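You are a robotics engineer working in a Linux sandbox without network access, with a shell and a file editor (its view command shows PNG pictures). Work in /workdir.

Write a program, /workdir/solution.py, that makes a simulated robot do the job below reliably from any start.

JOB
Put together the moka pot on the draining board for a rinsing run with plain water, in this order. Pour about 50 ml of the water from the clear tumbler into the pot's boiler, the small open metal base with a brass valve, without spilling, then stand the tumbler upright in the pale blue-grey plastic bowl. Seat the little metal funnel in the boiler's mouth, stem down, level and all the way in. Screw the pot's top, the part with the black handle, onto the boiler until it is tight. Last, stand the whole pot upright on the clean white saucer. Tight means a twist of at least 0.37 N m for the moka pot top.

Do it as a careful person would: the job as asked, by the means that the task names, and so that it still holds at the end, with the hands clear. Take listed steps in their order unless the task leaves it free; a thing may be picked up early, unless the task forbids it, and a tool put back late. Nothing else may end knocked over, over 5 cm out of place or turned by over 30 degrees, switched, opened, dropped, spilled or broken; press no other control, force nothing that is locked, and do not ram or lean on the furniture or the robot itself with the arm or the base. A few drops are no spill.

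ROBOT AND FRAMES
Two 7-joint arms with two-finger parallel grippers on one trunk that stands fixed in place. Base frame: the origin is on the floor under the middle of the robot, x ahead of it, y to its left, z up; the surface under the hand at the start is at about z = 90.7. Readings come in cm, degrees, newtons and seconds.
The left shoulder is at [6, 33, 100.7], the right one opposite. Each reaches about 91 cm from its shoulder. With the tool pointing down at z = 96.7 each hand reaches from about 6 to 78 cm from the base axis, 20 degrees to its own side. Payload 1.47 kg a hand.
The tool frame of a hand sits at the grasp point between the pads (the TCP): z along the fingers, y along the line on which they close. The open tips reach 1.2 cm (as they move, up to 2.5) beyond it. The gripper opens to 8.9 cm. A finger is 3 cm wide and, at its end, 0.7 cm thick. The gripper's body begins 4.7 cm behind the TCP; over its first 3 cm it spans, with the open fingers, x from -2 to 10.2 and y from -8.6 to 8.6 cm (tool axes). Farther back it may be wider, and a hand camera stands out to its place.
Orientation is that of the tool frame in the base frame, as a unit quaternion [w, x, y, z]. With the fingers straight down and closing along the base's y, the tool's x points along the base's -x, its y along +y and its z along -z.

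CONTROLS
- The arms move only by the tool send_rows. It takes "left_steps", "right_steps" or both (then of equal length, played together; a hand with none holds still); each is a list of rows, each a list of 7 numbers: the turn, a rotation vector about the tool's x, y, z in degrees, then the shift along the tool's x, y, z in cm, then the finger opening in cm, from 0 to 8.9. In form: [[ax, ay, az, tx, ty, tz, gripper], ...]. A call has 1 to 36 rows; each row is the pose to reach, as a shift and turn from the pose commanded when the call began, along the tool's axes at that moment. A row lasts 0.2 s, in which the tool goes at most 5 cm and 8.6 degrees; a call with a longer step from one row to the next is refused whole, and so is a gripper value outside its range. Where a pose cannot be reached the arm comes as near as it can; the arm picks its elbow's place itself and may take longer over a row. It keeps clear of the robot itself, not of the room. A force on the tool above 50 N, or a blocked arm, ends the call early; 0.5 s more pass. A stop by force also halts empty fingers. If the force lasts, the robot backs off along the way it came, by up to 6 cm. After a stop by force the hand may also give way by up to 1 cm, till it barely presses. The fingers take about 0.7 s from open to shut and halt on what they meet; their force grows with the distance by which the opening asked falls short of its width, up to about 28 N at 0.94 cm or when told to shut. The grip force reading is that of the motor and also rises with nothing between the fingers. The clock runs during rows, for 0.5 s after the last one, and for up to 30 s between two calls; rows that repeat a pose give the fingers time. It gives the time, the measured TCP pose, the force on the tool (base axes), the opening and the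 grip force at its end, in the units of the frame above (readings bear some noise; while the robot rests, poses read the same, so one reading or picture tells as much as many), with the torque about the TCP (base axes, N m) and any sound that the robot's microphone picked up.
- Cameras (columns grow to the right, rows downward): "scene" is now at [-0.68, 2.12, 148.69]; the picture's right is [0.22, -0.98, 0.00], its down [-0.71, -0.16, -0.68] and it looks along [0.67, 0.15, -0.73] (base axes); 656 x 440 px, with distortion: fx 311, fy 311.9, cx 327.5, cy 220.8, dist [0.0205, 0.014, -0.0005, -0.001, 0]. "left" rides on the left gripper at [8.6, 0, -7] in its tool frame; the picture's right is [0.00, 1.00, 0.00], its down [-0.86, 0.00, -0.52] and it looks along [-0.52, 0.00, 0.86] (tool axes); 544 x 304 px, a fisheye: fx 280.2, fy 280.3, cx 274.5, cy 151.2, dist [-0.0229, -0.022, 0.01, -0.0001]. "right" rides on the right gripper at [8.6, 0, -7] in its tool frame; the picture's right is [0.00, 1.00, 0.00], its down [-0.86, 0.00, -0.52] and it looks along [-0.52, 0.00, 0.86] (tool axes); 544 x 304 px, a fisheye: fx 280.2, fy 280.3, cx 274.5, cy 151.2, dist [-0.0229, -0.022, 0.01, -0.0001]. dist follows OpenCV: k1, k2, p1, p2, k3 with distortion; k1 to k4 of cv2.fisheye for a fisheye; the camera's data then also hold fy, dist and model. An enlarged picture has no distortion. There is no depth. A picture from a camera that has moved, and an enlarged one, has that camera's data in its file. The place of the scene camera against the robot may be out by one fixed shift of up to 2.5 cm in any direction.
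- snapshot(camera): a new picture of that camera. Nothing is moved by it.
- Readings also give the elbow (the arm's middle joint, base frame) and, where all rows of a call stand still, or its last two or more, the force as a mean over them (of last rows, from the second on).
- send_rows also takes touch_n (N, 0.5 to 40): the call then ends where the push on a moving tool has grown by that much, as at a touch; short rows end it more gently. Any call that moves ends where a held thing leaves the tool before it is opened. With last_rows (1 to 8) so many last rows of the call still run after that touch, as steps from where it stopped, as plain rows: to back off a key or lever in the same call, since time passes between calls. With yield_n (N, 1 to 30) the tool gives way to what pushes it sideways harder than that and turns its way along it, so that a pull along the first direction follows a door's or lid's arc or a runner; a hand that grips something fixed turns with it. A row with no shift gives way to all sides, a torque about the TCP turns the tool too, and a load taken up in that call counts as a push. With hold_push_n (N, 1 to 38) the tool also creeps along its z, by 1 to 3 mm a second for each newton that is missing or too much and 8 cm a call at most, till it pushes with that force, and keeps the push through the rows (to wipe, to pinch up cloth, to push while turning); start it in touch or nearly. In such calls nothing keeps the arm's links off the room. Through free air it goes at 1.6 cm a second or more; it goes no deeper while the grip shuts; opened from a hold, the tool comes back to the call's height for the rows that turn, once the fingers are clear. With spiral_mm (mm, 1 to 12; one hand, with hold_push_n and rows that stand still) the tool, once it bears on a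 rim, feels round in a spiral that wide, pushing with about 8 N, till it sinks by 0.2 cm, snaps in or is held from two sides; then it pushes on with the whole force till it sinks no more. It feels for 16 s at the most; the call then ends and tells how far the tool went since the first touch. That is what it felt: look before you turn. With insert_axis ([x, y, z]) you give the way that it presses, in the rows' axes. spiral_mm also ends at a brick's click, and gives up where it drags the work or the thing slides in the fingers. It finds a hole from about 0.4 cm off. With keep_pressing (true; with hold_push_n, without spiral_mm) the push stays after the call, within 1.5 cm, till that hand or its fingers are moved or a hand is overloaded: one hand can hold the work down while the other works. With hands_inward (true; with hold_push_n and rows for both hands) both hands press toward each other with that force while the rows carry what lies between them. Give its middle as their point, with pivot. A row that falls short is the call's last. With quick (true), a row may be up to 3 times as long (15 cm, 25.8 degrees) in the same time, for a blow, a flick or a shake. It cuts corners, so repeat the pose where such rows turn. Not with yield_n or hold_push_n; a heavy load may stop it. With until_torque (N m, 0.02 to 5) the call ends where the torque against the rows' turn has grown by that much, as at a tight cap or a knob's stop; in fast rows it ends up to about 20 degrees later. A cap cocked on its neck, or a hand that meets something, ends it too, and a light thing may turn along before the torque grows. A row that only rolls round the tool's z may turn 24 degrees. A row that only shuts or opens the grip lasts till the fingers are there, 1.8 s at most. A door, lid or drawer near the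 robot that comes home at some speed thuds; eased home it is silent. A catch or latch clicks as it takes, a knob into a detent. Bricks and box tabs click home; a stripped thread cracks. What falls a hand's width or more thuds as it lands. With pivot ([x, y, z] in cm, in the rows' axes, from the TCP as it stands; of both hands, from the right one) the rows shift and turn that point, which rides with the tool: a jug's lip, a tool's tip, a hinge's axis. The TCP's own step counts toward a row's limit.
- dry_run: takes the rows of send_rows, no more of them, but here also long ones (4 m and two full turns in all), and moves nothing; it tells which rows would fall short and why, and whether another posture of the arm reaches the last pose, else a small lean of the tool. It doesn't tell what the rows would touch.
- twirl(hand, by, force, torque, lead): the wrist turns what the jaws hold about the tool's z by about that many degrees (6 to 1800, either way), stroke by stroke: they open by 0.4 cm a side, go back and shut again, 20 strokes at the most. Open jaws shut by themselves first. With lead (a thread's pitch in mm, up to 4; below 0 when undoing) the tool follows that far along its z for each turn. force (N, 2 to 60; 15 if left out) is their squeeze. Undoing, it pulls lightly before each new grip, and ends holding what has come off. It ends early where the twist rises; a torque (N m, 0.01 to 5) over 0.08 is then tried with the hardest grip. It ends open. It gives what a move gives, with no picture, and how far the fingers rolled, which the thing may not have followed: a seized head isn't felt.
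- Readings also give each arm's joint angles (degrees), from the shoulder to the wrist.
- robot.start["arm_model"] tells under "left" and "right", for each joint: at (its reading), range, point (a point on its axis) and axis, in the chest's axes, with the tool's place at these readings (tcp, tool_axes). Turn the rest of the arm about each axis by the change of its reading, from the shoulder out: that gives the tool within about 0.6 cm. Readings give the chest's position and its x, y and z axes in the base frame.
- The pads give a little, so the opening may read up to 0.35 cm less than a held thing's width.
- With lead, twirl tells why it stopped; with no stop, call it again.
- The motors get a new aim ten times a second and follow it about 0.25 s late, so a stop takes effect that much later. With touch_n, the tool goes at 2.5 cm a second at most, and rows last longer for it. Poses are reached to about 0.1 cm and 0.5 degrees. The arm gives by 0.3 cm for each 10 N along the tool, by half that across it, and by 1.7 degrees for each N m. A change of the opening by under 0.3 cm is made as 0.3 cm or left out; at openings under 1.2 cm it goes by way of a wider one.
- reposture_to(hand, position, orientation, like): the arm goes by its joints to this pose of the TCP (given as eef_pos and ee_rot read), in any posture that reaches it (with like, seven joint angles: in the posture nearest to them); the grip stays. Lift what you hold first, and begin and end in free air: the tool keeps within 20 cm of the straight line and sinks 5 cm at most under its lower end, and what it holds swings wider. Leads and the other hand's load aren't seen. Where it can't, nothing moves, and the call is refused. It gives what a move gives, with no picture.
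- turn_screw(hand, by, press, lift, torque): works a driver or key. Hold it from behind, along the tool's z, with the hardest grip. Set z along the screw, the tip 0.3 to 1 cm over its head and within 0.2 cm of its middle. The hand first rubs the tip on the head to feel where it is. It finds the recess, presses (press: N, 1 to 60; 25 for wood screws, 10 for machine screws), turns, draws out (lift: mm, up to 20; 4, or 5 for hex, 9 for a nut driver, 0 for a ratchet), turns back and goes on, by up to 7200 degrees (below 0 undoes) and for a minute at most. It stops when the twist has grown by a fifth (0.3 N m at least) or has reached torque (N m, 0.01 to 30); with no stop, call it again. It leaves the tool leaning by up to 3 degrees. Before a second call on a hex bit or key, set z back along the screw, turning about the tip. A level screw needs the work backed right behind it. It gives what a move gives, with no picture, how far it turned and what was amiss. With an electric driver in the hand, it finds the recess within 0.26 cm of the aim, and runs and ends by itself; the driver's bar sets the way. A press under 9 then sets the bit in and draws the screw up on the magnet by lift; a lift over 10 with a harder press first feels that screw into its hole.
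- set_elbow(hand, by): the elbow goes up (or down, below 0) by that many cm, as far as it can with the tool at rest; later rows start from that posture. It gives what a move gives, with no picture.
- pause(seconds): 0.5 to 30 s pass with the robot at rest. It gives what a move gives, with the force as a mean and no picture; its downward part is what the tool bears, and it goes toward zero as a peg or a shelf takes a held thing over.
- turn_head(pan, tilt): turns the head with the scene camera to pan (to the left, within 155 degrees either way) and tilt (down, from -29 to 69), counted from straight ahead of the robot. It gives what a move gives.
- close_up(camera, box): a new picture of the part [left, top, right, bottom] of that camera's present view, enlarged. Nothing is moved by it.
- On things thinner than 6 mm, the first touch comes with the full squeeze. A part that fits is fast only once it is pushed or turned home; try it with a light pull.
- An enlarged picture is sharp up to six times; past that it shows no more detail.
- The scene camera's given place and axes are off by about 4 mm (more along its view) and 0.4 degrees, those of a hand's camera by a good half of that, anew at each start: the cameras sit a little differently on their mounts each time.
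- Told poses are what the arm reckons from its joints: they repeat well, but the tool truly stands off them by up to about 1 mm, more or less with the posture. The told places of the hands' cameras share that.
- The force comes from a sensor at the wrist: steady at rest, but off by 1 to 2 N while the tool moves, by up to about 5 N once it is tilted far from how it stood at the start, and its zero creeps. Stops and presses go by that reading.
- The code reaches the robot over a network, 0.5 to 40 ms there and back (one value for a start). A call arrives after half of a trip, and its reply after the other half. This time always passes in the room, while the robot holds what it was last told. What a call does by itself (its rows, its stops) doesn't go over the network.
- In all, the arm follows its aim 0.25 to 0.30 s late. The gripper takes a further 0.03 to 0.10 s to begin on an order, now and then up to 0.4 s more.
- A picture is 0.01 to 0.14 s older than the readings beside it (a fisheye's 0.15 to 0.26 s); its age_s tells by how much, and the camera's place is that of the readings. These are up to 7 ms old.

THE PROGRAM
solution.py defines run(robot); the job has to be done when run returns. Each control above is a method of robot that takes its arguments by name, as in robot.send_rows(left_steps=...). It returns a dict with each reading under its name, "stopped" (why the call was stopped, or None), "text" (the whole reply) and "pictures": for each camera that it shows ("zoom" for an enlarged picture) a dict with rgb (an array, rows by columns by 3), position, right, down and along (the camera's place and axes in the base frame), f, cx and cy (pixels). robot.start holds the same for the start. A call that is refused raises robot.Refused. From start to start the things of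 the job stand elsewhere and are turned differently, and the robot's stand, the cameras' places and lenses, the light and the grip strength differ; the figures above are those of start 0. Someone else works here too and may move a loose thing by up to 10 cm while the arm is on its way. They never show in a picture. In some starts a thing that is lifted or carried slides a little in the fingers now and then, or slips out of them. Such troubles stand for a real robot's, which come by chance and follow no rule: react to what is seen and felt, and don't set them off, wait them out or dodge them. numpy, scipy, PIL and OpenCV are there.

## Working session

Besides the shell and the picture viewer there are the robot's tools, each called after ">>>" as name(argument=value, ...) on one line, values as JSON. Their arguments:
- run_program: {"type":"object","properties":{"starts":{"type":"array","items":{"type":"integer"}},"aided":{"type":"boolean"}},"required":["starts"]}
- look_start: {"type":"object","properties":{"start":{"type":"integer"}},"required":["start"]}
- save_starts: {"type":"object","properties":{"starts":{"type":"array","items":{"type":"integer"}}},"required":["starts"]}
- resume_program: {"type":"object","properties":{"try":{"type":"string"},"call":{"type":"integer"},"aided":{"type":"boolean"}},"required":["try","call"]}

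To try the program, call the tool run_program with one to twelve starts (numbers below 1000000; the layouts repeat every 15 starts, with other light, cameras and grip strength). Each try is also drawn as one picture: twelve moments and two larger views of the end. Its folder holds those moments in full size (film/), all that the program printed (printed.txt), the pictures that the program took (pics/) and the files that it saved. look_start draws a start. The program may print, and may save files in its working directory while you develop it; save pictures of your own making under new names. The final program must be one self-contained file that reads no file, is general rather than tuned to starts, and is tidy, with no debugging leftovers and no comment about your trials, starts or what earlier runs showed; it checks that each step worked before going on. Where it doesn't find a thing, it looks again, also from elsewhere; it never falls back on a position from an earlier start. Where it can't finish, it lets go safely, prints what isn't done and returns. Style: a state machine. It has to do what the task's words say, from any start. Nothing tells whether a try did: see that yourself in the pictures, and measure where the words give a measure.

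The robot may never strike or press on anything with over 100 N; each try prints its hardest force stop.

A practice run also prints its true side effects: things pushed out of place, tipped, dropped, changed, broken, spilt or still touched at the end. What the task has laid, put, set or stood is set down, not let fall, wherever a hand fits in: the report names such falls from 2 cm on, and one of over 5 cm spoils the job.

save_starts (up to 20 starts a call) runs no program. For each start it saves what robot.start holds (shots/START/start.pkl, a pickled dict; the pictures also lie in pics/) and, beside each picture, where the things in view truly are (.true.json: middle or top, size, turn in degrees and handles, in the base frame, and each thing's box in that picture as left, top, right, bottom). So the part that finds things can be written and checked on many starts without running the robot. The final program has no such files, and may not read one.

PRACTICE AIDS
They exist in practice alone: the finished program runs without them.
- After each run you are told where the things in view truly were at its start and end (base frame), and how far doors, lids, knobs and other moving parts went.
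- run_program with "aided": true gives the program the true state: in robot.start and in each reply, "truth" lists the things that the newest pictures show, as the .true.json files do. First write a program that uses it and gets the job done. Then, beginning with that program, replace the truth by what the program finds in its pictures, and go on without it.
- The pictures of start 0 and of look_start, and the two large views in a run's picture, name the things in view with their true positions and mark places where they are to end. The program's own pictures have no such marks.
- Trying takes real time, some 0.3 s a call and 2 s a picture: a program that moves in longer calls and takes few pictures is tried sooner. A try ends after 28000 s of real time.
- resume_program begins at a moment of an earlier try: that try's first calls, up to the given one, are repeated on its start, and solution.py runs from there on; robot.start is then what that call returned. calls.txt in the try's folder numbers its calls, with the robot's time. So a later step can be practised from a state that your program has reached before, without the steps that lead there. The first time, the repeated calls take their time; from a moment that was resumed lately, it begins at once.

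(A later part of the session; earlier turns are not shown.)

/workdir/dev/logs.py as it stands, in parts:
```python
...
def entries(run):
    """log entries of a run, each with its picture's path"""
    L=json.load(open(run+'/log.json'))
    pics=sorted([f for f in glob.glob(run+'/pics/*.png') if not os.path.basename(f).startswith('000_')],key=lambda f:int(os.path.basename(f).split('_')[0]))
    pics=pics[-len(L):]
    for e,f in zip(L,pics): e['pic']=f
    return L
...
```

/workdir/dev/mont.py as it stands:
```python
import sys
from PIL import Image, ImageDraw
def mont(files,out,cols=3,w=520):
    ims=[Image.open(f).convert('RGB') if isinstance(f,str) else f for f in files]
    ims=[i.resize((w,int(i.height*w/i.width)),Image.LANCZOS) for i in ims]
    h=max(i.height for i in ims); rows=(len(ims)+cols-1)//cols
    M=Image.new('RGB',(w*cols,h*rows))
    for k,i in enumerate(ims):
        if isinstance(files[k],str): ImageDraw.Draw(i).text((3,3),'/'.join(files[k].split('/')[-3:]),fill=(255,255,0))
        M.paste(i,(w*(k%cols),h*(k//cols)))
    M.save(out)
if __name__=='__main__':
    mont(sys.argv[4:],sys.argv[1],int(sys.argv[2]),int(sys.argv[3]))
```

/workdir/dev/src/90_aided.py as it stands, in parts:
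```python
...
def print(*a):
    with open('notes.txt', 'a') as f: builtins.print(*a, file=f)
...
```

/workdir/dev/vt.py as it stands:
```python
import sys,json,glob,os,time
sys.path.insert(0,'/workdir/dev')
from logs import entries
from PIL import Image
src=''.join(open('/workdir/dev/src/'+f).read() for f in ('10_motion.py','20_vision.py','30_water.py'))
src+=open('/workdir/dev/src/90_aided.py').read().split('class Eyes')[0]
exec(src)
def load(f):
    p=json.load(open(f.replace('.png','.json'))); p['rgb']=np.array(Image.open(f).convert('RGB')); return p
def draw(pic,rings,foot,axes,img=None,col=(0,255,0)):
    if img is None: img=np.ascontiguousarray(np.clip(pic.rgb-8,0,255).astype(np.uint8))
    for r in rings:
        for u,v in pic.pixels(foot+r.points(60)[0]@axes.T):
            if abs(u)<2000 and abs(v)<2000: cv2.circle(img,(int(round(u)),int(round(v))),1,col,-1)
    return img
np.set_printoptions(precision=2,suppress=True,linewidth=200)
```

```bash
cd /workdir; cat dev/src/40_job.py
```

```text
# ---------------------------------------------------------------- the job

@dataclass(frozen=True)
class Hold:
    """How a thing is taken: TCP height over its foot, and the openings before, asked and expected."""
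    height: float
    before: float
    asked: float
    width: float


FROM_ABOVE = {'boiler': Hold(6.9, 7.2, 4.3, 4.95), 'funnel': Hold(6.9, 7.0, 0.0, 4.55),
              'top': Hold(6.0, WIDE, 0.0, 6.95), 'pot': Hold(10.55, WIDE, 0.0, 6.95),
              'tumbler': Hold(7.8, WIDE, 0.0, 7.85)}
FROM_SIDE = Hold(3.6, WIDE, 0.0, 7.45)
SIDE_PITCH, SIDE_SHORT = 60.0, 1.5
WANTED_ML = 50.0
TIGHT = 0.52
BACK = 71.0


class Job:
    def __init__(self, robot):
        self.link = Link(robot)
        self.left, self.right = Arm(self.link, 'left'), Arm(self.link, 'right')
        self.eyes = Eyes(self.link)
        self.things = {}
        self.lag, self.pours = 3.0, 0

    # ---- planning

    def other(self, arm):
        return self.left if arm is self.right else self.right

    def besides(self, *names):
        return [thing for thing in self.things.values() if thing.name not in names]

    def merit(self, arm, poses, balls, *ignored):
        """How good poses are: None if out of reach or too tight, else the more room the better."""
        if not arm.reaches(*poses):
            return None
        room = clearance(poses, balls, self.besides(*ignored))
        if room < 0.4:
            return None
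        balls = np.array(balls)
        depth = max((pose.at[0] + balls[:, :3] @ pose.axes[0] + balls[:, 3]).max() for pose in poses)
        return min(room, 3.0) - 0.4 * max(0.0, depth - BACK)

    @staticmethod
    def best(options):
        """The option with the highest merit out of (merit, option) pairs, or None."""
        options = [pair for pair in options if pair[0] is not None]
        return max(options, key=lambda pair: pair[0])[1] if options else None

    def grasp_from_above(self, arm, thing, pitch=0.0):
        hold = FROM_ABOVE[thing.name]
        at = thing.foot + hold.height * UP
        outward = arm.outward(at)
        if thing.handle is None:
            headings = np.arange(-150, 151, 15) + outward
        else:
            headings = [outward + wrap(thing.handle + turn - outward) for turn in (180, 0, 144, 216, 36, -36)]
        options = []
        for psi in headings:
            grasp = Pose(at, psi, pitch)
            merit = self.merit(arm, [grasp], hand_balls(hold.before), thing.name)
            if merit is not None:
                spout_ahead = thing.handle is not None and abs(wrap(psi - thing.handle)) > 170
                options.append((merit + spout_ahead - abs(psi - outward) / 200, grasp))
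        return self.best(options)

    def grasp_from_side(self, thing):
        options = []
        for psi in range(-130, 91, 5):
            grasp = Pose(thing.foot + FROM_SIDE.height * UP - SIDE_SHORT * heading(psi), psi, SIDE_PITCH)
            way = steps(self.before_side(grasp), [grasp], 2.0)
            merit = self.merit(self.left, way + [self.before_side(grasp)], hand_balls(WIDE), 'tumbler')
            if merit is not None:
                options.append((merit - abs(psi + 60) / 60, grasp))
        return self.best(options)

    @staticmethod
    def before_side(grasp):
        return grasp.shifted(-8.0 * heading(grasp.psi) + 4.0 * UP)

    def placement(self, arm, foot, *ignored, headings=None):
        """The best pose in which the arm stands its load upright at foot, or None."""
        load, outward = arm.load, arm.outward(foot)
        pitch = math.degrees(math.atan2(load.axis[0], -load.axis[2]))
        options = []
        for psi in headings or np.arange(-150, 151, 15) + outward:
            pose = Pose(foot, psi, pitch).placing(load.foot, foot)
            merit = self.merit(arm, [pose], arm.balls(WIDE), load.name, *ignored)
            if merit is not None:
                options.append((merit - abs(psi - arm.pose.psi) / 200, pose))
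        return self.best(options)

    @staticmethod
    def pouring(load, boiler, psi, tilt):
        """The pose that tilts the held tumbler with its lip just over the middle of the boiler's mouth."""
        radius, height = SIZE['tumbler']
        lip = load.foot + height * load.axis + radius * np.cross(load.axis, [0.0, 1.0, 0.0])
        upright = math.degrees(math.atan2(load.axis[0], -load.axis[2]))
        over = 0.5 + 2.5 / math.tan(math.radians(max(tilt, 15) + 3))
        where = boiler.foot + (SIZE['boiler'][1] + over) * UP + 0.2 * heading(psi)
        return Pose(where, psi, upright - tilt).placing(lip, where)

    def pouring_heading(self, load, boiler, first, last):
        balls = hand_balls(FROM_SIDE.width) + load.balls()
        options = []
        for psi in range(-130, 61, 10):
            poses = [self.pouring(load, boiler, psi, tilt) for tilt in np.linspace(first, last, 4)]
            poses.append(self.pouring(load, boiler, psi, 0).raised_to(poses[0].at[2] + 8))
            merit = self.merit(self.left, poses, balls, 'tumbler', 'boiler')
            if merit is not None:
                options.append((merit - abs(psi + 60) / 60, psi))
        return self.best(options)

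    def workable(self, boiler):
        """Whether the boiler stands where both hands can work on it, with room for the top's handle."""
        above = boiler.foot + 15.0 * UP
        crowd = self.besides('boiler', 'tumbler', 'funnel', 'top')
        return (all(arm.reaches(Pose(above, arm.outward(above))) for arm in (self.left, self.right))
                and clearance([Pose(boiler.foot, 0.0)], [(0, 0, -5.5, 0)], crowd) > 7.5 - 4.5 * all(
                    thing.name == 'saucer' or apart(thing.foot, boiler.foot) > 15 for thing in crowd))

    def free_spot(self, name, fits):
        """The roomiest place between the things at which fits(thing) holds."""
        thing = self.things[name]
        feet = np.array([other.foot[:2] for other in self.things.values()], np.float32)
        hull = cv2.convexHull(feet)
        spots = []
        for x in np.arange(feet[:, 0].min(), feet[:, 0].max(), 1.5):
            for y in np.arange(feet[:, 1].min(), feet[:, 1].max(), 1.5):
                if cv2.pointPolygonTest(hull, (float(x), float(y)), True) > -1.5:
                    foot = np.array([x, y, thing.foot[2]])
                    room = clearance([Pose(foot, 0.0)], [(0, 0, 0, SIZE[name][0])], self.besides(name))
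                    if room > 2.0:
                        spots.append((min(room, 6.0) - apart(foot, thing.foot) / 12, foot))
        for _, foot in sorted(spots, key=lambda spot: -spot[0]):
            if fits(replace(thing, foot=foot)):
                return foot
        raise Trouble(f'there is no free place for the {name}')

    # ---- moving about

    def travel(self, arm, goal, *ignored):
        """Goes to the goal, as high as the things in between ask for."""
        start, balls = arm.pose, arm.balls()
        things = self.besides(*ignored, arm.load.name if arm.load else None)
        for z in np.arange(min(start.at[2], goal.at[2]), 135.0):
            ends = start.raised_to(z), goal.raised_to(z)
            way = [arm.leaned(pose) for pose in [ends[0]] + steps(ends[0], ends[1:], 2.0)]
            if clearance(way, balls, things) >= (1.2 if arm.load else 2.0):
                break
        gentle = arm.load is not None
        arm.move(*ends, goal, stride=2.5 if gentle else 4.5, eased=gentle)

    def park(self, arm):
        self.travel(arm, Pose(np.array([30.0, arm.sign * 46.0, 122.0]), -arm.sign * 10.0))

    def claim(self, arm):
        """Sends the other hand out of the way."""
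        other = self.other(arm)
        if other.sign * other.pose.at[1] < 40:
            self.park(other)

    @staticmethod
    def viewpoint(thing, psi, aside=0.0):
        """A pose over a thing from which the hand's camera sees it past the fingers."""
        radius, height = SIZE[thing.name]
        return Pose(thing.foot + (height + 4.0 + 1.5 * radius) * UP - 2.5 * heading(psi)
                    + aside * heading(psi + 90), psi)

    # ---- finding things

    def survey(self, arms):
        for arm in arms:
            self.travel(arm, Pose(np.array([38.0, arm.sign * 16.0, 128.0]), 0.0, 42.0))
        return self.eyes.survey(arms)

    def find(self, arm, name):
        """Looks for a thing from where the arm is; returns how far it lay from where it was thought to be."""
        known = self.things[name]
        seen = self.eyes.locate(arm, known, self.besides(name))
        if seen is None:
            raise Trouble(f'the {name} is not where it was')
        self.things[name] = seen
        return apart(seen.foot, known.foot)

    def watch(self, arm, name):
        """Puts a free hand where its camera sees a thing while the other hand works on it."""
        foot = self.things[name].foot
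        psi = arm.sign * 100.0
        self.travel(arm, Pose(foot + 27.0 * heading(psi) + 25.0 * UP, psi, -12.0))

    # ---- handling things

    def close_on(self, arm, thing, hold):
        """Shuts the fingers on a thing and lifts it just off its place."""
        empty = arm.borne()
        width = arm.grip(hold.asked)
        if abs(width - hold.width) > 0.35:
            arm.grip(hold.before)
            raise Trouble(f'the fingers met {width:.1f} cm, not the {thing.name}')
        arm.take_up(thing)
        arm.move(arm.pose.shifted(1.5 * UP), stride=0.6, eased=True)
        return arm.borne() - empty

    def take(self, arm, name, pitch=0.0):
        """Picks a thing up from above; returns its weight."""
        self.claim(arm)
        hold = FROM_ABOVE[name]
        arm.grip(hold.before)
        for _ in range(4):
            grasp = self.grasp_from_above(arm, self.things[name], pitch)
            if grasp is None:
                raise Trouble(f'the {arm.side} hand cannot get at the {name}')
            self.travel(arm, self.viewpoint(self.things[name], grasp.psi))
            if self.find(arm, name) < 1.5:
                break
        else:
            raise Trouble(f'the {name} is seen at ever new places')
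        thing = self.things[name]
        psi = grasp.psi if thing.handle is None else grasp.psi + wrap(10 * (thing.handle - grasp.psi)) / 10
        grasp = Pose(thing.foot + hold.height * UP, psi, pitch)
        arm.move(grasp.shifted(4.5 * UP), stride=2.5)
        self.find(arm, name)
        if arm.feel(grasp, 0.5, 4.0) > 0.3:
            raise Trouble(f'the hand touched something on its way down to the {name}')
        arm.move(grasp)
        weight = self.close_on(arm, thing, hold)
        self.eyes.in_hand(arm)
        return weight

    def lower(self, arm, pose, touch=2.0):
        """Lowers the load till it rests; returns how far over the pose that is."""
        arm.move(pose.shifted(1.0 * UP), stride=1.5, eased=True)
        if not arm.feel(pose.shifted(-1.0 * UP), 0.12, touch):
            raise Trouble(f'the {arm.load.name} met nothing to stand on')
        return arm.pose.at[2] - pose.at[2]

    def let_go(self, arm, opening):
        """Opens the fingers and notes where the load now stands."""
        pose, load = arm.pose, arm.load
        thing = self.things[load.name]
        self.things[load.name] = Thing(load.name, pose.at + pose.axes @ load.foot, None if load.handle is None else pose.psi + load.handle)
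        arm.grip(opening)
        arm.load = None

    def put(self, arm, pose, *ignored):
        """Stands the load down in this pose and lifts the hand off it."""
        name = arm.load.name
        self.travel(arm, pose.shifted(2.0 * UP))
        self.eyes.in_hand(arm)
        self.lower(arm, pose)
        self.let_go(arm, FROM_ABOVE[name].before)
        arm.move(arm.pose.shifted(6.0 * UP), stride=2.0)

    def shift(self, name, fits):
        """Stands a thing at a free place that suits better, with a hand that reaches both."""
        for pitch in (0.0, 12.0, 24.0):
            for arm in (self.left, self.right):
                if arm.load is None and self.grasp_from_above(arm, self.things[name], pitch):
                    foot = self.free_spot(name, lambda moved: fits(moved) and self.grasp_from_above(arm, moved, pitch))
                    print('SHIFT', name, arm.side, pitch, self.things[name].foot, foot)
                    self.take(arm, name, pitch)
                    self.put(arm, self.placement(arm, foot))
                    return
        raise Trouble(f'no free hand reaches the {name}')

    # ---- states: each does one step and names the next

    def look_round(self):
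        self.things.update(self.survey([self.left, self.right]))
        missing = [name for name in SIZE if name != 'pot' and name not in self.things]
        if missing:
            raise Trouble(f'not found: {", ".join(missing)}')
        return 'calibrate'

    def calibrate(self):
        for arm in (self.right, self.left):
            self.claim(arm)
            near = min(('boiler', 'funnel'), key=lambda name: apart(self.things[name].foot, arm.shoulder))
            outward = arm.outward(self.things[near].foot)
            for turn in (-90, 90):
                self.travel(arm, self.viewpoint(self.things[near], outward + turn))
                self.find(arm, near)
        return 'clear_way'

    def clear_way(self):
        if not self.workable(self.things['boiler']):
            self.shift('boiler', self.workable)
        if self.grasp_from_side(self.things['tumbler']) is None:
            self.shift('tumbler', self.grasp_from_side)
        return 'take_tumbler'

    def take_tumbler(self):
        arm = self.left
        self.claim(arm)
        arm.grip(WIDE)
        for _ in range(4):
            grasp = self.grasp_from_side(self.things['tumbler'])
            if grasp is None:
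                return 'clear_way'
            self.travel(arm, self.before_side(grasp).shifted(6.0 * UP))
            if self.find(arm, 'tumbler') < 1.5:
                break
        thing = self.things['tumbler']
        grasp = replace(grasp, at=thing.foot + FROM_SIDE.height * UP - SIDE_SHORT * heading(grasp.psi))
        arm.move(self.before_side(grasp), stride=2.5)
        self.find(arm, 'tumbler')
        if arm.feel(grasp, 0.5, 4.0) > 0.3:
            raise Trouble('the hand touched something on its way to the tumbler')
        arm.move(grasp)
        self.rest = grasp
        weight = self.close_on(arm, thing, FROM_SIDE)
        print('tumbler weight', round(weight, 3))
        self.eyes.in_hand(arm)
        self.full = self.water = self.eyes.water(arm)
        return 'pour'

    def pour(self):
        arm = self.left
        first = tilt_keeping(self.water) - 8
        last = min(tilt_keeping(self.full - WANTED_ML) + self.lag, 88.0)
        self.watch(self.right, 'boiler')
        self.find(self.right, 'boiler')
        for _ in range(4):
            boiler = self.things['boiler']
            psi = self.pouring_heading(arm.load, boiler, first, last)
            if psi is None:
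                raise Trouble('there is no room to pour')
            ready = self.pouring(arm.load, boiler, psi, first).shifted(3.0 * UP)
            upright = self.pouring(arm.load, boiler, psi, 0).raised_to(ready.at[2] + 4)
            self.travel(arm, upright)
            before = arm.borne()
            print('water here', self.eyes.water(arm))
            arm.move(ready, stride=1.5, eased=True)
            self.eyes.in_hand(arm)
            if self.find(self.right, 'boiler') < 0.5:
                break
            arm.move(upright, stride=1.5, eased=True)
        boiler = self.things['boiler']
        arm.move(self.pouring(arm.load, boiler, psi, first), stride=1.0, eased=True)
        tilts = [*np.linspace(first, last, 21)[1:], *[last] * 10, *np.linspace(last, first, 7)[1:]]
        stopped = arm.follow([self.pouring(arm.load, boiler, psi, tilt) for tilt in tilts])
        arm.move(ready, upright, stride=1.5, eased=True)
        weighed = (before - arm.borne()) * 102
        self.water = self.eyes.water(arm)
        self.lag = last - tilt_keeping(self.water)
        print('POUR psi', psi, 'full %.1f first %.1f last %.1f poured %.1f weighed %.1f lag %.1f' % (self.full, first, last, self.full - self.water, weighed, self.lag), stopped)
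        self.find(self.right, 'boiler')
        self.pours += 1
        return 'pour' if self.full - self.water < WANTED_ML - 5 and self.pours < 3 else 'rest_tumbler'

    def rest_tumbler(self):
        arm = self.left
        self.travel(arm, self.rest.shifted(2.0 * UP))
        self.eyes.in_hand(arm)
        self.lower(arm, self.rest)
        self.let_go(arm, WIDE)
        arm.move(self.before_side(arm.pose), stride=1.5)
        self.find(arm, 'tumbler')
        arm.move(arm.pose.shifted(8.0 * UP))
        return 'stow_tumbler'

    def stow_tumbler(self):
        arm = self.left
        self.claim(arm)
        bowl = self.things['bowl']
        self.travel(arm, self.viewpoint(bowl, arm.outward(bowl.foot)))
        self.find(arm, 'bowl')
        print('weight', self.take(arm, 'tumbler', pitch=15.0))
        pose = self.placement(arm, self.things['bowl'].foot + 0.3 * UP, 'bowl')
        if pose is None:
            raise Trouble('the bowl is out of reach')
        self.travel(arm, pose.shifted(9.5 * UP))
        self.find(arm, 'bowl')
        pose = pose.placing(arm.load.foot, self.things['bowl'].foot + 0.3 * UP)
        self.eyes.in_hand(arm)
        print('bowl', self.lower(arm, pose))
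        self.let_go(arm, WIDE)
        arm.move(arm.pose.shifted(9.0 * UP), stride=2.0)
        self.find(arm, 'tumbler')
        return 'seat_funnel'

    def seat_funnel(self):
        funnel = self.things['funnel']
        arms = [arm for arm in (self.right, self.left) if self.grasp_from_above(arm, funnel)]
        if not arms:
            raise Trouble('no hand can get at the funnel')
        arm = arms[0]
        print('weight', self.take(arm, 'funnel'))
        for _ in range(4):
            pose = self.placement(arm, self.things['boiler'].foot + 0.6 * UP, 'boiler')
            if pose is None:
                raise Trouble('the boiler is out of reach')
            self.travel(arm, pose.shifted(7.5 * UP - 2.5 * heading(pose.psi)))
            if self.find(arm, 'boiler') < 1.5:
                break
        self.eyes.in_hand(arm)
        pose = pose.placing(arm.load.foot, self.things['boiler'].foot + 0.6 * UP)
        arm.move(pose.shifted(6.0 * UP), pose.shifted(3.0 * UP), stride=1.5)
        self.seat = pose
        return 'sink_funnel'

    def feel_for_mouth(self, arm, seat):
        """Pokes the held funnel at the likeliest places till its cup sinks into the boiler's mouth."""
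        places = np.array([[x, y, 0.0] for x in np.linspace(-0.4, 0.4, 41) for y in np.linspace(-0.4, 0.4, 41)])
        belief = -0.5 * (places ** 2).sum(1) / 0.15 ** 2
        height = 2.4
        for _ in range(16):
            aim = seat.shifted(places[belief.argmax()])
            arm.follow([arm.pose.raised_to(seat.at[2] + height), aim.shifted(height * UP)])
            free = arm.force()
            arm.feel(aim.shifted(0.9 * UP), 0.06, 1.2)
            height = arm.pose.at[2] - seat.at[2]
            print('  poke', (aim.at - seat.at).round(2), (arm.pose.at - seat.at).round(2))
            if height > 1.15:
                arm.send([[0, 0, 0, 0, 0, 0, arm.asked]] * 5, hold_push_n=2.0)
                print('     press', (arm.pose.at - seat.at).round(2), (np.array(arm.reading('mean force')) - free).round(2), arm.reading('torque'))
            if arm.pose.at[2] - seat.at[2] < max(1.15, height - 0.2):
                return
            push = (arm.reading('mean force') - free) * [1, 1, 0]
            ways = (seat.at + places - arm.pose.at) * [1, 1, 0]
            lengths = np.linalg.norm(ways, axis=1) + 1e-6
            belief += ways @ push / lengths * 2.5 / max(1.0, np.linalg.norm(push) / 0.6) - 3.0 * np.exp(-(lengths / 0.08) ** 4)
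            height += 0.3
        raise Trouble("the funnel does not go into the boiler's mouth")

    def sink_funnel(self):
        arm, pose = self.right if self.right.load else self.left, self.seat
        self.feel_for_mouth(arm, pose)
        arm.feel(replace(arm.pose, at=np.array([*arm.pose.at[:2], pose.at[2]])), 0.08, 2.0)
        print('funnel down', (arm.pose.at - pose.at).round(2))
        self.let_go(arm, 6.0)
        del self.things['funnel']
        self.travel(arm, self.viewpoint(self.things['boiler'], pose.psi))
        self.find(arm, 'boiler')
        return 'set_top'

    def set_top(self):
        arm = self.right
        if not self.grasp_from_above(arm, self.things['top']):
            self.shift('top', lambda moved: self.grasp_from_above(arm, moved))
        print('weight', self.take(arm, 'top'))
        self.handle = wrap(self.things['top'].handle - arm.pose.psi)
        for _ in range(4):
            foot = self.things['boiler'].foot + 4.9 * UP
            psi = arm.outward(foot) + arm.ROLL
            pose = Pose(foot, psi).placing(arm.load.foot, foot)
            self.travel(arm, pose.shifted(4.0 * UP - 4.0 * heading(psi)))
            if self.find(arm, 'boiler') < 1.5:
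                break
        self.eyes.in_hand(arm)
        pose = pose.placing(arm.load.foot, self.things['boiler'].foot + 4.9 * UP)
        arm.move(pose.shifted(2.5 * UP), stride=2.0, eased=True)
        arm.move(pose.shifted(1.5 * UP))
        print('top short', arm.feel(pose.shifted(-1.0 * UP), 0.12, 3.0) - 1.0)
        return 'run_thread'

    def run_thread(self):
        arm = self.right
        height = self.things['boiler'].foot[2] + FROM_ABOVE['pot'].height
        back = 324
        for stroke in range(2):
            if stroke:
                back = max(turn for turn in (324, 288, 252, 216) if abs(wrap(2 * (self.handle - turn))) < 90)
                self.handle = wrap(self.handle - back)
                grasp = Pose(np.array([*arm.pose.at[:2], height]), arm.pose.psi + back)
                arm.grip(WIDE)
                arm.move(Pose(grasp.at + 4.0 * UP, arm.pose.psi), stride=2.0)
                arm.roll_to(grasp.psi)
                empty = arm.borne()
                if arm.feel(grasp, 0.5, 4.0) > 0.3:
                    raise Trouble('the hand touched something on its way down to the top')
                print('regrip', arm.grip(0.0))
            rows = [[0, 0, back * k / 36, 0, 0, 0, arm.asked] for k in range(1, 37)]
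            stopped = arm.send(rows, hold_push_n=12.0, until_torque=0.35)
            print('stroke', stopped, (arm.pose.at - self.things['boiler'].foot).round(2), arm.reading('torque'), arm.reading('contact_force'))
            self.eyes.in_hand(arm)
        pose = arm.pose
        pot = Thing('pot', np.array([*pose.at[:2], self.things['boiler'].foot[2]]), pose.psi + self.handle)
        del self.things['top'], self.things['boiler']
        self.things['pot'] = pot
        arm.take_up(pot)
        arm.move(Pose(pose.at + 3.0 * UP, pose.psi), stride=0.8, eased=True)
        print('pot weight', arm.borne() - empty)
        return 'tighten'

    def tighten(self):
        arm, helper = self.right, self.left
        foot, psi = np.array([46.0, -3.0, BOARD + 18.0]), -55.0
        self.travel(arm, Pose(foot, arm.pose.psi).placing(arm.load.foot, foot))
        start = next(h for h in np.arange(arm.ROLL, -arm.ROLL, -5) + arm.outward(foot)
                     if 45 <= (psi + 180 - h - self.handle) % 360 <= 200)
        arm.roll_to(start, 12.0)
        self.eyes.in_hand(arm)
        hold = Pose(foot + 1.3 * UP - 0.8 * heading(psi), psi, 90.0)
        helper.grip(WIDE)
        self.travel(helper, hold.shifted(-11.0 * heading(psi)), 'pot')
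        self.eyes.in_hand(helper)
        if helper.feel(hold, 0.5, 4.0) > 0.3:
            raise Trouble('the left hand touched something on its way to the boiler')
        slack = arm.reading('torque')[2] - helper.reading('torque')[2]
        print('boiler width', helper.grip(0.0))
        twist, log = 0.0, []
        while twist < TIGHT and start - arm.pose.psi < 100:
            turn = float(np.clip((TIGHT - twist) / 0.055, 3.0, 8.0))
            arm.send([[0, 0, turn * k / 2, 0, 0, 0, arm.asked] for k in (1, 2)])
            twist = (arm.reading('torque')[2] - helper.reading('torque')[2] - slack) / 2
            log.append('%d:%.2f' % (start - arm.pose.psi, twist))
        print('TWIST', *log)
        helper.grip(WIDE)
        helper.move(hold.shifted(-11.0 * heading(psi)), stride=2.5)
        self.eyes.in_hand(helper)
        self.park(helper)
        return 'serve'

    def serve(self):
        arm = self.right
        for _ in range(4):
            pose = self.placement(arm, self.things['saucer'].foot + 0.9 * UP, 'saucer')
            if pose is None:
                raise Trouble('the saucer is out of reach')
            self.travel(arm, pose.shifted(5.0 * UP - 12.0 * heading(pose.psi + 90)))
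            if self.find(arm, 'saucer') < 1.5:
                break
        pose = pose.placing(arm.load.foot, self.things['saucer'].foot + 0.9 * UP)
        self.travel(arm, pose.shifted(3.0 * UP))
        self.eyes.in_hand(arm)
        print('saucer', self.lower(arm, pose))
        self.let_go(arm, WIDE)
        self.travel(arm, self.viewpoint(self.things['pot'], pose.psi))
        self.eyes.in_hand(arm)
        self.park(arm)
        return None

    def run(self, state='look_round'):
        while state:
            print('==', state, self.link.readings['time_s'])
            try:
                state = getattr(self, state)()
            except Trouble as trouble:
                print('TROUBLE', trouble)
                for arm in (self.left, self.right): self.eyes.in_hand(arm)
                self.link('snapshot', camera='scene'); self.eyes.rec('scene', self.left, {})
                return state, str(trouble)
```

```bash
cd /workdir; cat dev/src/90_aided.py dev/src/95_run.py dev/mk.sh dev/logs.py dev/r1.py; (time timeout 300 python3 /tmp/t4.py) 2>&1 | tail -30
```

```text
import json, builtins
def print(*a):
    with open('notes.txt', 'a') as f: builtins.print(*a, file=f)
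_call = Link.__call__
def _logged(self, control, **k):
    r = _call(self, control, **k)
    sound = [l for l in r['text'].split('\n') if 'sound' in l or 'hear' in l]
    if sound or (r.get('stopped') and 'by as much as was asked' not in r['stopped']): print('   !', r.get('time_s'), control, (r.get('stopped') or '')[:150], *sound)
    with open('calls.jsonl', 'a') as f: f.write(json.dumps(dict(c=control, o={a: b for a, b in k.items() if 'steps' not in a}, **{a: b for a, b in r.items() if a not in ('pictures', 'truth', 'arm_model')})) + '\n')
    return r
Link.__call__ = _logged
TRUE = {'tumbler': 'tumbler', 'bowl': 'small plastic bowl', 'boiler': 'moka pot boiler', 'funnel': 'moka pot funnel',
        'top': 'moka pot top', 'saucer': 'saucer'}
def true_thing(truth, name):
    T = {t['name']: t for t in truth}
    if name == 'bowl' and 'suds bowl' in T: return Thing(name, np.array(T['suds bowl']['top']) - .3 * UP)
    if name == 'top' and TRUE[name] not in T and 'moka pot lid' in T: return Thing(name, np.array(T['moka pot lid']['centre']) - 7.7 * UP, -90.)
    if TRUE[name] not in T: return None
    t = T[TRUE[name]]; c = np.array(t['centre'], float)
    c[2] = (c[2] + sum(t['foot_top_z']) / 2) / 2 - {'top': 3.47}.get(name, SIZE[name][1] / 2)
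    if name == 'top':
        c -= 1.3 * heading(t['yaw'])
        if 'moka pot lid' in T: c[:2] = (c[:2] + T['moka pot lid']['centre'][:2]) / 2
        return Thing(name, c, t['yaw'])
    return Thing(name, c)
class Eyes:
    def __init__(s, link): s.link = link; s.log = []
    def rec(s, tag, arm, rep, **kw):
        s.log.append(dict(tag=tag, side=arm.side, at=arm.reading('eef_pos'), rot=arm.reading('ee_rot'), opening=arm.reading('opening'), load=arm.load and arm.load.name,
                          time=s.link.readings['time_s'], truth=rep.get('truth'), **kw))
        json.dump(s.log, open('log.json', 'w'))
    def snap(s, arm, tag):
        rep = s.link('snapshot', camera=arm.side); s.rec(tag, arm, rep); return rep
    def px(s, p, P):
        q = np.array([p['right'], p['down'], p['along']]) @ (P - np.array(p['position'])); r = math.hypot(q[0], q[1]); th = math.atan2(r, q[2])
        th *= 1 + p['dist'][0] * th ** 2 + p['dist'][1] * th ** 4
        return q[0] / r * th * p['f'] + p['cx'], q[1] / r * th * p['f'] + p['cy'], p['f'] / np.linalg.norm(q)
    def zoom(s, arm, rep, P, r, tag):
        u, v, k = s.px(rep['pictures'][arm.side], P); half = min(150, max(45, r * k))
        u = min(max(u, half), 543 - half); v = min(max(v, half), 303 - half)
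        s.rec(tag, arm, s.link('close_up', camera=arm.side, box=[u - half, v - half, u + half, v + half]))
    def survey(s, arms):
        out = {}
        for arm in arms:
            rep = s.snap(arm, 'survey')
            for box in ([62, 0, 282, 220], [262, 0, 482, 220]):
                s.rec('survey zoom', arm, s.link('close_up', camera=arm.side, box=box))
            for n in TRUE:
                t = true_thing(rep['truth'], n)
                if t: out[n] = t
        return out
    def locate(s, arm, known, others):
        rep = s.snap(arm, 'locate ' + known.name)
        t = true_thing(rep['truth'], known.name)
        if t is None:
            print('   not listed:', known.name); return known
        if apart(t.foot, known.foot) > .4: print('   MOVED', known.name, known.foot.round(1), t.foot.round(1), 'hand', arm.side, arm.reading('eef_pos'), 't', s.link.readings['time_s'])
        r, h = SIZE[t.name]
        s.zoom(arm, rep, t.foot + h * .6 * UP, math.hypot(r, h * .4) + 1.2 + 1.8 * (t.name == 'top'), 'zoom ' + known.name)
        return t
    def water(s, arm):
        s.link('pause', seconds=1.0)
        rep = s.snap(arm, 'water'); pic = Picture(rep['pictures'][arm.side]); pose = arm.pose
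        foot = pose.at + pose.axes @ arm.load.foot; cell = .06; low = foot[:2] - 1
        _, p = peaks(likeness([pic], SIGNS['tumbler'], low, low + 2, foot[2], cell), low, cell, 1)[0]
        f, ax, q = trace(pic, OUTLINE['tumbler'], np.array([*p, foot[2]]), np.eye(3), [.3, .3, .3, 2, 2, .01])
        r = water_level(pic, f, ax[:, 2]); print('   level', np.round(r, 2), round(q, 2), (f - foot).round(2))
        return volume_at(r[0])
    def in_hand(s, arm):
        rep = s.snap(arm, 'hand')
        if not arm.load: return
        n = {'pot': 'top'}.get(arm.load.name, arm.load.name); t = true_thing(rep['truth'], n)
        if t is None: print('   held not listed', n); return
        tt = [x for x in rep['truth'] if x['name'] == TRUE[n]][0]
        pose = arm.pose; h = {'top': 3.47}.get(n, SIZE[n][1] / 2)
        c = pose.axes.T @ (t.foot + h * UP - pose.at); e = arm.load.foot + arm.load.axis * (h + 4.55 * (arm.load.name == 'pot'))
        print('   in hand', n, (c - e).round(2), 'tilt', tt['tilt'], 'expected', round(math.degrees(math.acos(min(1, (pose.axes @ arm.load.axis)[2])))), 'w', arm.reading('opening'))


def run(robot):
    builtins.print(Job(robot).run())
#!/bin/bash
cd /workdir; cat dev/src/10_motion.py dev/src/20_vision.py dev/src/30_water.py dev/src/40_job.py dev/src/90_aided.py ${1:-dev/src/95_run.py} > solution.py; python3 -c "import solution"
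import json,glob,os,re
def entries(run):
    """log entries of a run, each with its picture's path"""
    L=json.load(open(run+'/log.json'))
    pics=sorted([f for f in glob.glob(run+'/pics/*.png') if not os.path.basename(f).startswith('000_')],key=lambda f:int(os.path.basename(f).split('_')[0]))
    pics=pics[-len(L):]
    for e,f in zip(L,pics): e['pic']=f
    return L
if __name__=='__main__':
    import sys
    for e in entries(sys.argv[1]):
        print(os.path.basename(e['pic']),e['tag'],e['side'],e['load'],e['at'],e['time'],[(t['name'][9:12],t['centre'],t['tilt']) for t in e['truth'] if t['name'] in('moka pot funnel','moka pot boiler')] if len(sys.argv)>2 else '')

def run(robot):
    rep = robot.snapshot(camera='scene'); robot.start.update(robot.pause(seconds=.5))
    robot.start.setdefault('arm_model', {'left': {'point': [[6, 33, 0]]}, 'right': {'point': [[6, -33, 0]]}})
    job = Job(robot); arm = job.right
    for n in TRUE:
        t = true_thing(rep['truth'], n)
        if t: job.things[n] = t
    job.things['boiler'] = Thing('boiler', np.array([42.83, 10.25, 90.55]))
    job.things['funnel'] = Thing('funnel', np.array([42.83, 10.25, 94.15]))
    job.things.setdefault('top', Thing('top', np.array([61., 3.1, 90.55]), -90))
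    job.things.setdefault('saucer', Thing('saucer', np.array([45.9, -13.5, 90.65])))
    print(job.things)
    arm.grip(0); arm.load = Load('funnel', np.array([0, 0, 6.9]), np.array([0, 0, -1.]))
    job.seat = Pose(np.array([42.85 + .03, 10.26 - .16, 98.05]), arm.pose.psi)
    job.run('sink_funnel')

real	0m7.620s
user	0m13.960s
sys	0m0.335s
```

```bash
cd /workdir; python3 - <<'E'
import sys; sys.path.insert(0,'dev')
from logs import entries
for r in ['runs/021_start31','runs/019_start0']:
    for e in entries(r)[:14]: print(e['tag'], e['truth'] is not None and len(e['truth']), e['pic'])
E
ls runs | tr '\n' ' '
```

```text
survey 8 runs/021_start31/pics/005_left.png
survey zoom 8 runs/021_start31/pics/006_zoom.png
survey zoom 8 runs/021_start31/pics/007_zoom.png
survey 8 runs/021_start31/pics/008_right.png
survey zoom 8 runs/021_start31/pics/009_zoom.png
survey zoom 8 runs/021_start31/pics/010_zoom.png
locate funnel 16 runs/021_start31/pics/018_right.png
zoom funnel 16 runs/021_start31/pics/019_zoom.png
locate funnel 16 runs/021_start31/pics/023_right.png
zoom funnel 16 runs/021_start31/pics/024_zoom.png
locate boiler 16 runs/021_start31/pics/032_left.png
zoom boiler 16 runs/021_start31/pics/033_zoom.png
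locate boiler 15 runs/021_start31/pics/036_left.png
zoom boiler 15 runs/021_start31/pics/037_zoom.png
locate boiler 16 runs/019_start0/pics/187_right.png
zoom boiler 16 runs/019_start0/pics/188_zoom.png
locate top 16 runs/019_start0/pics/192_right.png
zoom top 16 runs/019_start0/pics/193_zoom.png
locate top 16 runs/019_start0/pics/195_right.png
zoom top 16 runs/019_start0/pics/196_zoom.png
hand 16 runs/019_start0/pics/205_right.png
locate boiler 16 runs/019_start0/pics/210_right.png
zoom boiler 16 runs/019_start0/pics/211_zoom.png
hand 16 runs/019_start0/pics/212_right.png
hand 16 runs/019_start0/pics/218_right.png
hand 16 runs/019_start0/pics/229_right.png
hand 16 runs/019_start0/pics/238_right.png
hand 15 runs/019_start0/pics/255_right.png
002_start0 003_start0 004_start0 005_start0 006_start0 007_start0 008_start0 009_start0 010_start0 011_start0 012_start0 013_start0 014_start0 015_start0 016_start0 017_start0 018_start0 019_start0 020_start16 020_start17 020_start18 020_start19 020_start20 020_start21 020_start22 020_start23 020_start24 020_start25 020_start26 020_start27 021_start31 021_start32 021_start33 021_start34 021_start35 021_start36 021_start38 021_start39 021_start40 021_start42 021_start43 021_start44 
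```

```bash
cd /workdir; cat notes.txt 2>/dev/null | tail -40 | cut -c1-220; rm -f notes.txt; sed -i 's/^exec(src)$/exec(src); print=builtins.print/' dev/vt.py
```

```text
bowl near 2 s [0.34 0.35 0.42] q [0.43 0.48 0.65] med [-0.08  0.05 -0.36] mad [0.01 0.1  0.23] big 0
boiler far 27 s [0.34 0.71 0.78] q [0.28 0.31 0.44] med [-0.03  0.   -0.1 ] mad [0.3  0.58 1.32] big 10
boiler near 35 s [0.43 0.69 0.81] q [0.3  0.37 0.8 ] med [-0.04  0.    0.03] mad [0.2  0.28 0.45] big 0
funnel far 24 s [0.71 0.8  0.96] q [0.23 0.83 0.93] med [-0.07  0.04 -0.72] mad [0.16 0.38 0.31] big 3
funnel near 24 s [0.93 0.95 0.97] q [0.32 0.94 0.97] med [ 0.03  0.1  -0.29] mad [0.34 0.22 0.37] big 0
top far 22 s [0.7  0.77 0.8 ] q [0.54 0.6  0.77] med [-0.49  0.07  0.72] mad [0.28 0.46 0.47] big 8
    [-3 -3 -3 -3  0 -3  0 -3 -3 -3  0 -9 -3 -3  0 -6 -3 -3 -3 -6  0 -6] [0 0 0 0 0 0 0 0 0 0 0 0 0 0 0 0 1 0 0 0 0 0]
top near 4 s [0.65 0.66 0.74] q [0.66 0.66 0.8 ] med [-0.08  0.21  0.55] mad [0.04 0.07 0.09] big 0
    [0 0 0 0] [0 0 0 0]
saucer far 24 s [0.55 0.58 0.68] q [0.47 0.73 0.91] med [-0.02 -0.21 -0.23] mad [0.19 0.2  0.28] big 1
saucer near 1 s [0.63 0.63 0.63] q [0.58 0.58 0.58] med [ 0.12  0.24 -0.17] mad [0. 0. 0.] big 0
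boiler
   rt0 boi0.2:0.87(0.87/0.86) bow3.0:0.46(0.48/0.43) 79,-10:0.44(0.39/0.49)
   t16 boi0.7:0.81(0.82/0.80) fun0.6:0.53(0.52/0.54) boi1.5:0.46(0.48/0.44)
   t17 boi0.5:0.82(0.86/0.79) boi2.3:0.52(0.39/0.65) fun0.9:0.50(0.55/0.46)
   t18 boi0.2:0.83(0.86/0.80) bow3.1:0.46(0.48/0.44) fun0.4:0.45(0.51/0.39)
   t19 boi0.2:0.77(0.87/0.67) 74,-16:0.45(0.48/0.41) fun0.3:0.45(0.36/0.53)
   t20 boi0.3:0.84(0.86/0.82) fun0.4:0.54(0.53/0.54) boi2.1:0.45(0.33/0.57)
   t21 boi0.7:0.83(0.86/0.81) fun0.7:0.52(0.51/0.54) boi1.5:0.46(0.50/0.42)
   t22 boi0.3:0.82(0.83/0.81) fun0.3:0.54(0.57/0.50) 76,-11:0.47(0.46/0.48)
   t23 boi0.1:0.82(0.88/0.76) fun0.5:0.53(0.58/0.48) boi2.3:0.47(0.48/0.46)
   t24 boi0.3:0.81(0.84/0.78) fun0.5:0.53(0.56/0.51) bow3.6:0.46(0.44/0.48)
   t25 boi0.1:0.72(0.87/0.57) fun0.1:0.58(0.54/0.62) 69,-23:0.46(0.50/0.43)
   t26 boi0.2:0.84(0.85/0.82) fun0.1:0.50(0.49/0.51) bow3.1:0.46(0.49/0.42)
   t27 boi0.4:0.86(0.86/0.85) fun0.5:0.54(0.53/0.56) boi1.8:0.49(0.52/0.46)
14.843807935714722
tumbler far 24 s [0.71 0.81 0.94] q [0.56 0.62 0.7 ] med [-0.16 -0.    0.15] mad [0.24 0.22 0.51] big 0
tumbler near 28 s [0.42 0.52 0.86] q [0.47 0.61 0.89] med [ 0.05 -0.08  0.04] mad [0.12 0.25 0.22] big 0
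bowl far 24 s [0.22 0.24 0.34] q [0.37 0.45 0.7 ] med [ 0.17  0.12 -0.62] mad [0.32 0.38 0.45] big 7
bowl near 2 s [0.34 0.35 0.42] q [0.43 0.48 0.65] med [-0.08  0.05 -0.36] mad [0.01 0.1  0.23] big 0
boiler far 27 s [0.34 0.71 0.78] q [0.28 0.31 0.44] med [-0.03  0.   -0.1 ] mad [0.3  0.58 1.32] big 10
boiler near 35 s [0.43 0.69 0.81] q [0.3  0.37 0.8 ] med [-0.04  0.    0.03] mad [0.2  0.28 0.45] big 0
funnel far 24 s [0.71 0.8  0.96] q [0.23 0.83 0.93] med [-0.07  0.04 -0.72] mad [0.16 0.38 0.31] big 3
funnel near 24 s [0.93 0.95 0.97] q [0.32 0.94 0.97] med [ 0.03  0.1  -0.29] mad [0.34 0.22 0.37] big 0
top far 22 s [0.7  0.77 0.8 ] q [0.54 0.6  0.77] med [-0.49  0.07  0.72] mad [0.28 0.46 0.47] big 8
    [-3 -3 -3 -3  0 -3  0 -3 -3 -3  0 -9 -3 -3  0 -6 -3 -3 -3 -6  0 -6] [0 0 0 0 0 0 0 0 0 0 0 0 0 0 0 0 1 0 0 0 0 0]
top near 4 s [0.65 0.66 0.74] q [0.66 0.66 0.8 ] med [-0.08  0.21  0.55] mad [0.04 0.07 0.09] big 0
    [0 0 0 0] [0 0 0 0]
saucer far 24 s [0.55 0.58 0.68] q [0.47 0.73 0.91] med [-0.02 -0.21 -0.23] mad [0.19 0.2  0.28] big 1
saucer near 1 s [0.63 0.63 0.63] q [0.58 0.58 0.58] med [ 0.12  0.24 -0.17] mad [0. 0. 0.] big 0
```

```bash
cd /workdir; python3 - <<'E'
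import sys,glob,json; sys.path.insert(0,'dev')
from logs import entries
for r in sorted(glob.glob('runs/02[01]_*')):
    e=entries(r)[0]; T={t['name']:t for t in e['truth']}
    for e2 in entries(r)[1:6]:
        for t in e2['truth']: T.setdefault(t['name'],t)
    print(r[-7:], *[ '%s %.1f@%d,%d'%(n[-6:],T[n]['foot_top_z'][0],*T[n]['centre'][:2]) for n in ('tumbler','moka pot boiler','moka pot funnel','moka pot top','saucer','small plastic bowl') if n in T])
E
ls shots 2>/dev/null | tr '\n' ' '
```

```text
start16 umbler 90.3@44,34 boiler 90.5@42,15 funnel 90.6@40,0 ot top 90.5@56,5 saucer 90.7@54,-17
start17 umbler 90.3@47,34 boiler 90.4@54,17 funnel 90.4@39,20 ot top 90.5@56,0 saucer 90.7@49,-21
start18 umbler 90.4@46,27 boiler 90.5@42,5 funnel 90.4@36,18 ot top 90.5@56,0 saucer 90.7@44,-20
start19 umbler 90.3@61,25 boiler 90.5@38,7 funnel 90.6@36,-16 ot top 90.6@56,-6 saucer 90.7@57,-29 c bowl 90.4@55,9
start20 umbler 90.3@56,40 boiler 90.5@42,10 funnel 90.6@43,0 ot top 90.6@58,-3 saucer 90.7@57,-20
start21 umbler 90.4@42,22 boiler 90.5@51,7 funnel 90.6@45,-4 ot top 90.6@61,-9 saucer 90.6@45,-22
start22 umbler 90.3@40,30 boiler 90.4@39,17 funnel 90.5@50,11 ot top 90.5@56,0 saucer 90.7@46,-21
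start23 umbler 90.5@56,11 boiler 90.5@41,8 funnel 90.4@44,21 ot top 90.6@56,-3 saucer 90.6@42,-7 c bowl 90.3@61,27
start24 umbler 90.4@47,27 boiler 90.5@60,13 funnel 90.5@49,9 saucer 90.7@68,-22
start25 umbler 90.4@48,17 boiler 90.5@38,5 funnel 90.6@39,-14 ot top 90.6@50,-13 saucer 90.7@48,-28
start26 umbler 90.3@50,38 boiler 90.5@47,12 funnel 90.6@42,0 ot top 90.6@61,3 saucer 90.7@59,-17
start27 umbler 90.3@42,30 boiler 90.5@51,8 funnel 90.6@49,-4 ot top 90.6@58,-8 saucer 90.7@53,-25
start31 umbler 90.3@44,34 boiler 90.5@42,15 funnel 90.6@40,0 ot top 90.5@56,5 saucer 90.7@54,-17
start32 umbler 90.3@47,34 boiler 90.4@54,17 funnel 90.4@39,20 ot top 90.5@56,0 saucer 90.7@49,-21
start33 umbler 90.4@46,27 boiler 90.5@42,5 funnel 90.4@36,18 ot top 90.5@56,0 saucer 90.7@44,-20
start34 umbler 90.3@61,25 boiler 90.5@38,7 funnel 90.6@36,-16 ot top 90.6@56,-6 saucer 90.7@57,-29 c bowl 90.4@55,9
start35 umbler 90.3@56,40 boiler 90.5@42,10 funnel 90.6@43,0 ot top 90.6@58,-3 saucer 90.7@57,-20
start36 umbler 90.4@42,22 boiler 90.5@51,7 funnel 90.6@45,-4 ot top 90.6@61,-9 saucer 90.6@45,-22
start38 umbler 90.5@56,11 boiler 90.5@41,8 funnel 90.4@44,21 ot top 90.6@56,-3 saucer 90.6@42,-7 c bowl 90.3@61,27
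start39 umbler 90.4@47,27 boiler 90.5@60,13 funnel 90.5@49,9 saucer 90.7@68,-22
start40 umbler 90.4@48,17 boiler 90.5@38,5 funnel 90.6@39,-14 ot top 90.6@50,-13 saucer 90.7@48,-28
start42 umbler 90.3@42,30 boiler 90.5@51,8 funnel 90.6@49,-4 ot top 90.6@58,-8 saucer 90.7@53,-25
start43 umbler 90.3@46,25 boiler 90.5@38,-4 funnel 90.5@56,-3 ot top 90.6@52,-13 saucer 90.7@54,-30 c bowl 90.3@61,26
start44 umbler 90.3@45,26 boiler 90.6@50,-14 funnel 90.5@53,10 ot top 90.6@61,-7 saucer 90.7@51,-29
0 1 10 11 12 13 14 2 3 4 5 6 7 8 9 
```

```bash
cd /workdir; cat /tmp/t2.py; cat dev/plan.py; python3 - <<'E'
import json
p=json.load(open('runs/021_start31/pics/006_zoom.json')); print({k:v for k,v in p.items()})
E
```

```text
exec(open('/workdir/dev/vt.py').read())
import pickle
from multiprocessing import Pool
low,high,cell=np.array([32.,-42]),np.array([80.,46]),.14
def one(run):
    L=entries(run); S=[e for e in L if e['tag']=='survey zoom']; out=[]
    views=[[Picture(load(e['pic'])) for e in S if e['side']==side] for side in ('left','right')]
    truth=[t for e in L[:6] for t in e['truth'] or []]
    T={n:true_thing(truth,n) for n in SIGNS}
    for n in SIGNS:
        maps=[likeness(v,SIGNS[n],low,high,BOARD,cell) for v in views]
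        maps=[cv2.dilate(m,np.ones((5,5))) for m in maps]
        m=(maps[0]+maps[1])/2
        P=peaks(m,low,cell,5)
        def who(p):
            d={k:apart(p,t.foot) for k,t in T.items() if t}; k=min(d,key=d.get)
            return k[:3]+'%.1f'%d[k] if d[k]<8 else '%d,%d'%tuple(p)
        at=lambda p: tuple(np.round((p-low)/cell).astype(int))
        out.append((n,run[-3:],' '.join('%s:%.2f(%.2f/%.2f)'%(who(p),s,maps[0][at(p)],maps[1][at(p)]) for s,p in P[:3])))
    return out
t0=time.time()
with Pool(2) as pool: R=pool.map(one,['runs/015_start0']+sorted(glob.glob('runs/020_*')))
for n in (sys.argv[1:] or SIGNS):
    print(n)
    for r in R:
        for x in r:
            if x[0]==n: print('  ',*x[1:])
print(time.time()-t0)
# offline check of the planners on the layouts
import sys,glob,pickle; sys.path.insert(0,'/workdir'); sys.path.insert(0,'/workdir/dev')
from solution import *
from logs import entries
class R: start=pickle.load(open('/workdir/shots/0/start.pkl','rb'))
for run in sorted(glob.glob('runs/020_*')):
    truth=[t for e in entries(run)[:6] for t in e['truth'] or []]
    j=Job(R); j.things={n:true_thing(truth,n) or Thing('top',np.array([66,0,90.5]),-90) for n in TRUE}
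    T=j.things; out=[run[-2:], 'work',j.workable(T['boiler'])]
    g=j.grasp_from_side(T['tumbler']); out+=['side',g and g.psi]
    for n in ('funnel','top','boiler'): out+=[n,[(lambda g:g and round(g.psi))(j.grasp_from_above(a,T[n])) for a in (j.left,j.right)]]
    out+=['bowl',[round(j.left.stretch(Pose(T['bowl'].foot+8.1*UP,j.left.outward(T['bowl'].foot),p))) for p in (0,15,25,35)]]
    out+=['saucer',round(j.right.stretch(Pose(T['saucer'].foot+11.3*UP,0)))]
    builtins.print(*out)
{'position': [39.59, 16.03, 138.88], 'right': [0.0017, -1.0, 0.0018], 'down': [-0.9818, -0.002, -0.19], 'along': [0.19, -0.0014, -0.9818], 'f': 454.0, 'cx': 530.1, 'cy': 386.1, 'age_s': 0.168}
```

```bash
cd /workdir; python3 dev/mont.py /tmp/m.png 3 520 runs/021_start31/pics/005_left.png runs/021_start31/pics/008_right.png runs/021_start31/pics/018_right.png runs/021_start31/pics/032_left.png runs/019_start0/pics/195_right.png runs/019_start0/pics/210_right.png runs/019_start0/pics/187_right.png runs/019_start0/pics/212_right.png runs/019_start0/pics/238_right.png
```

```text
(no output)
```

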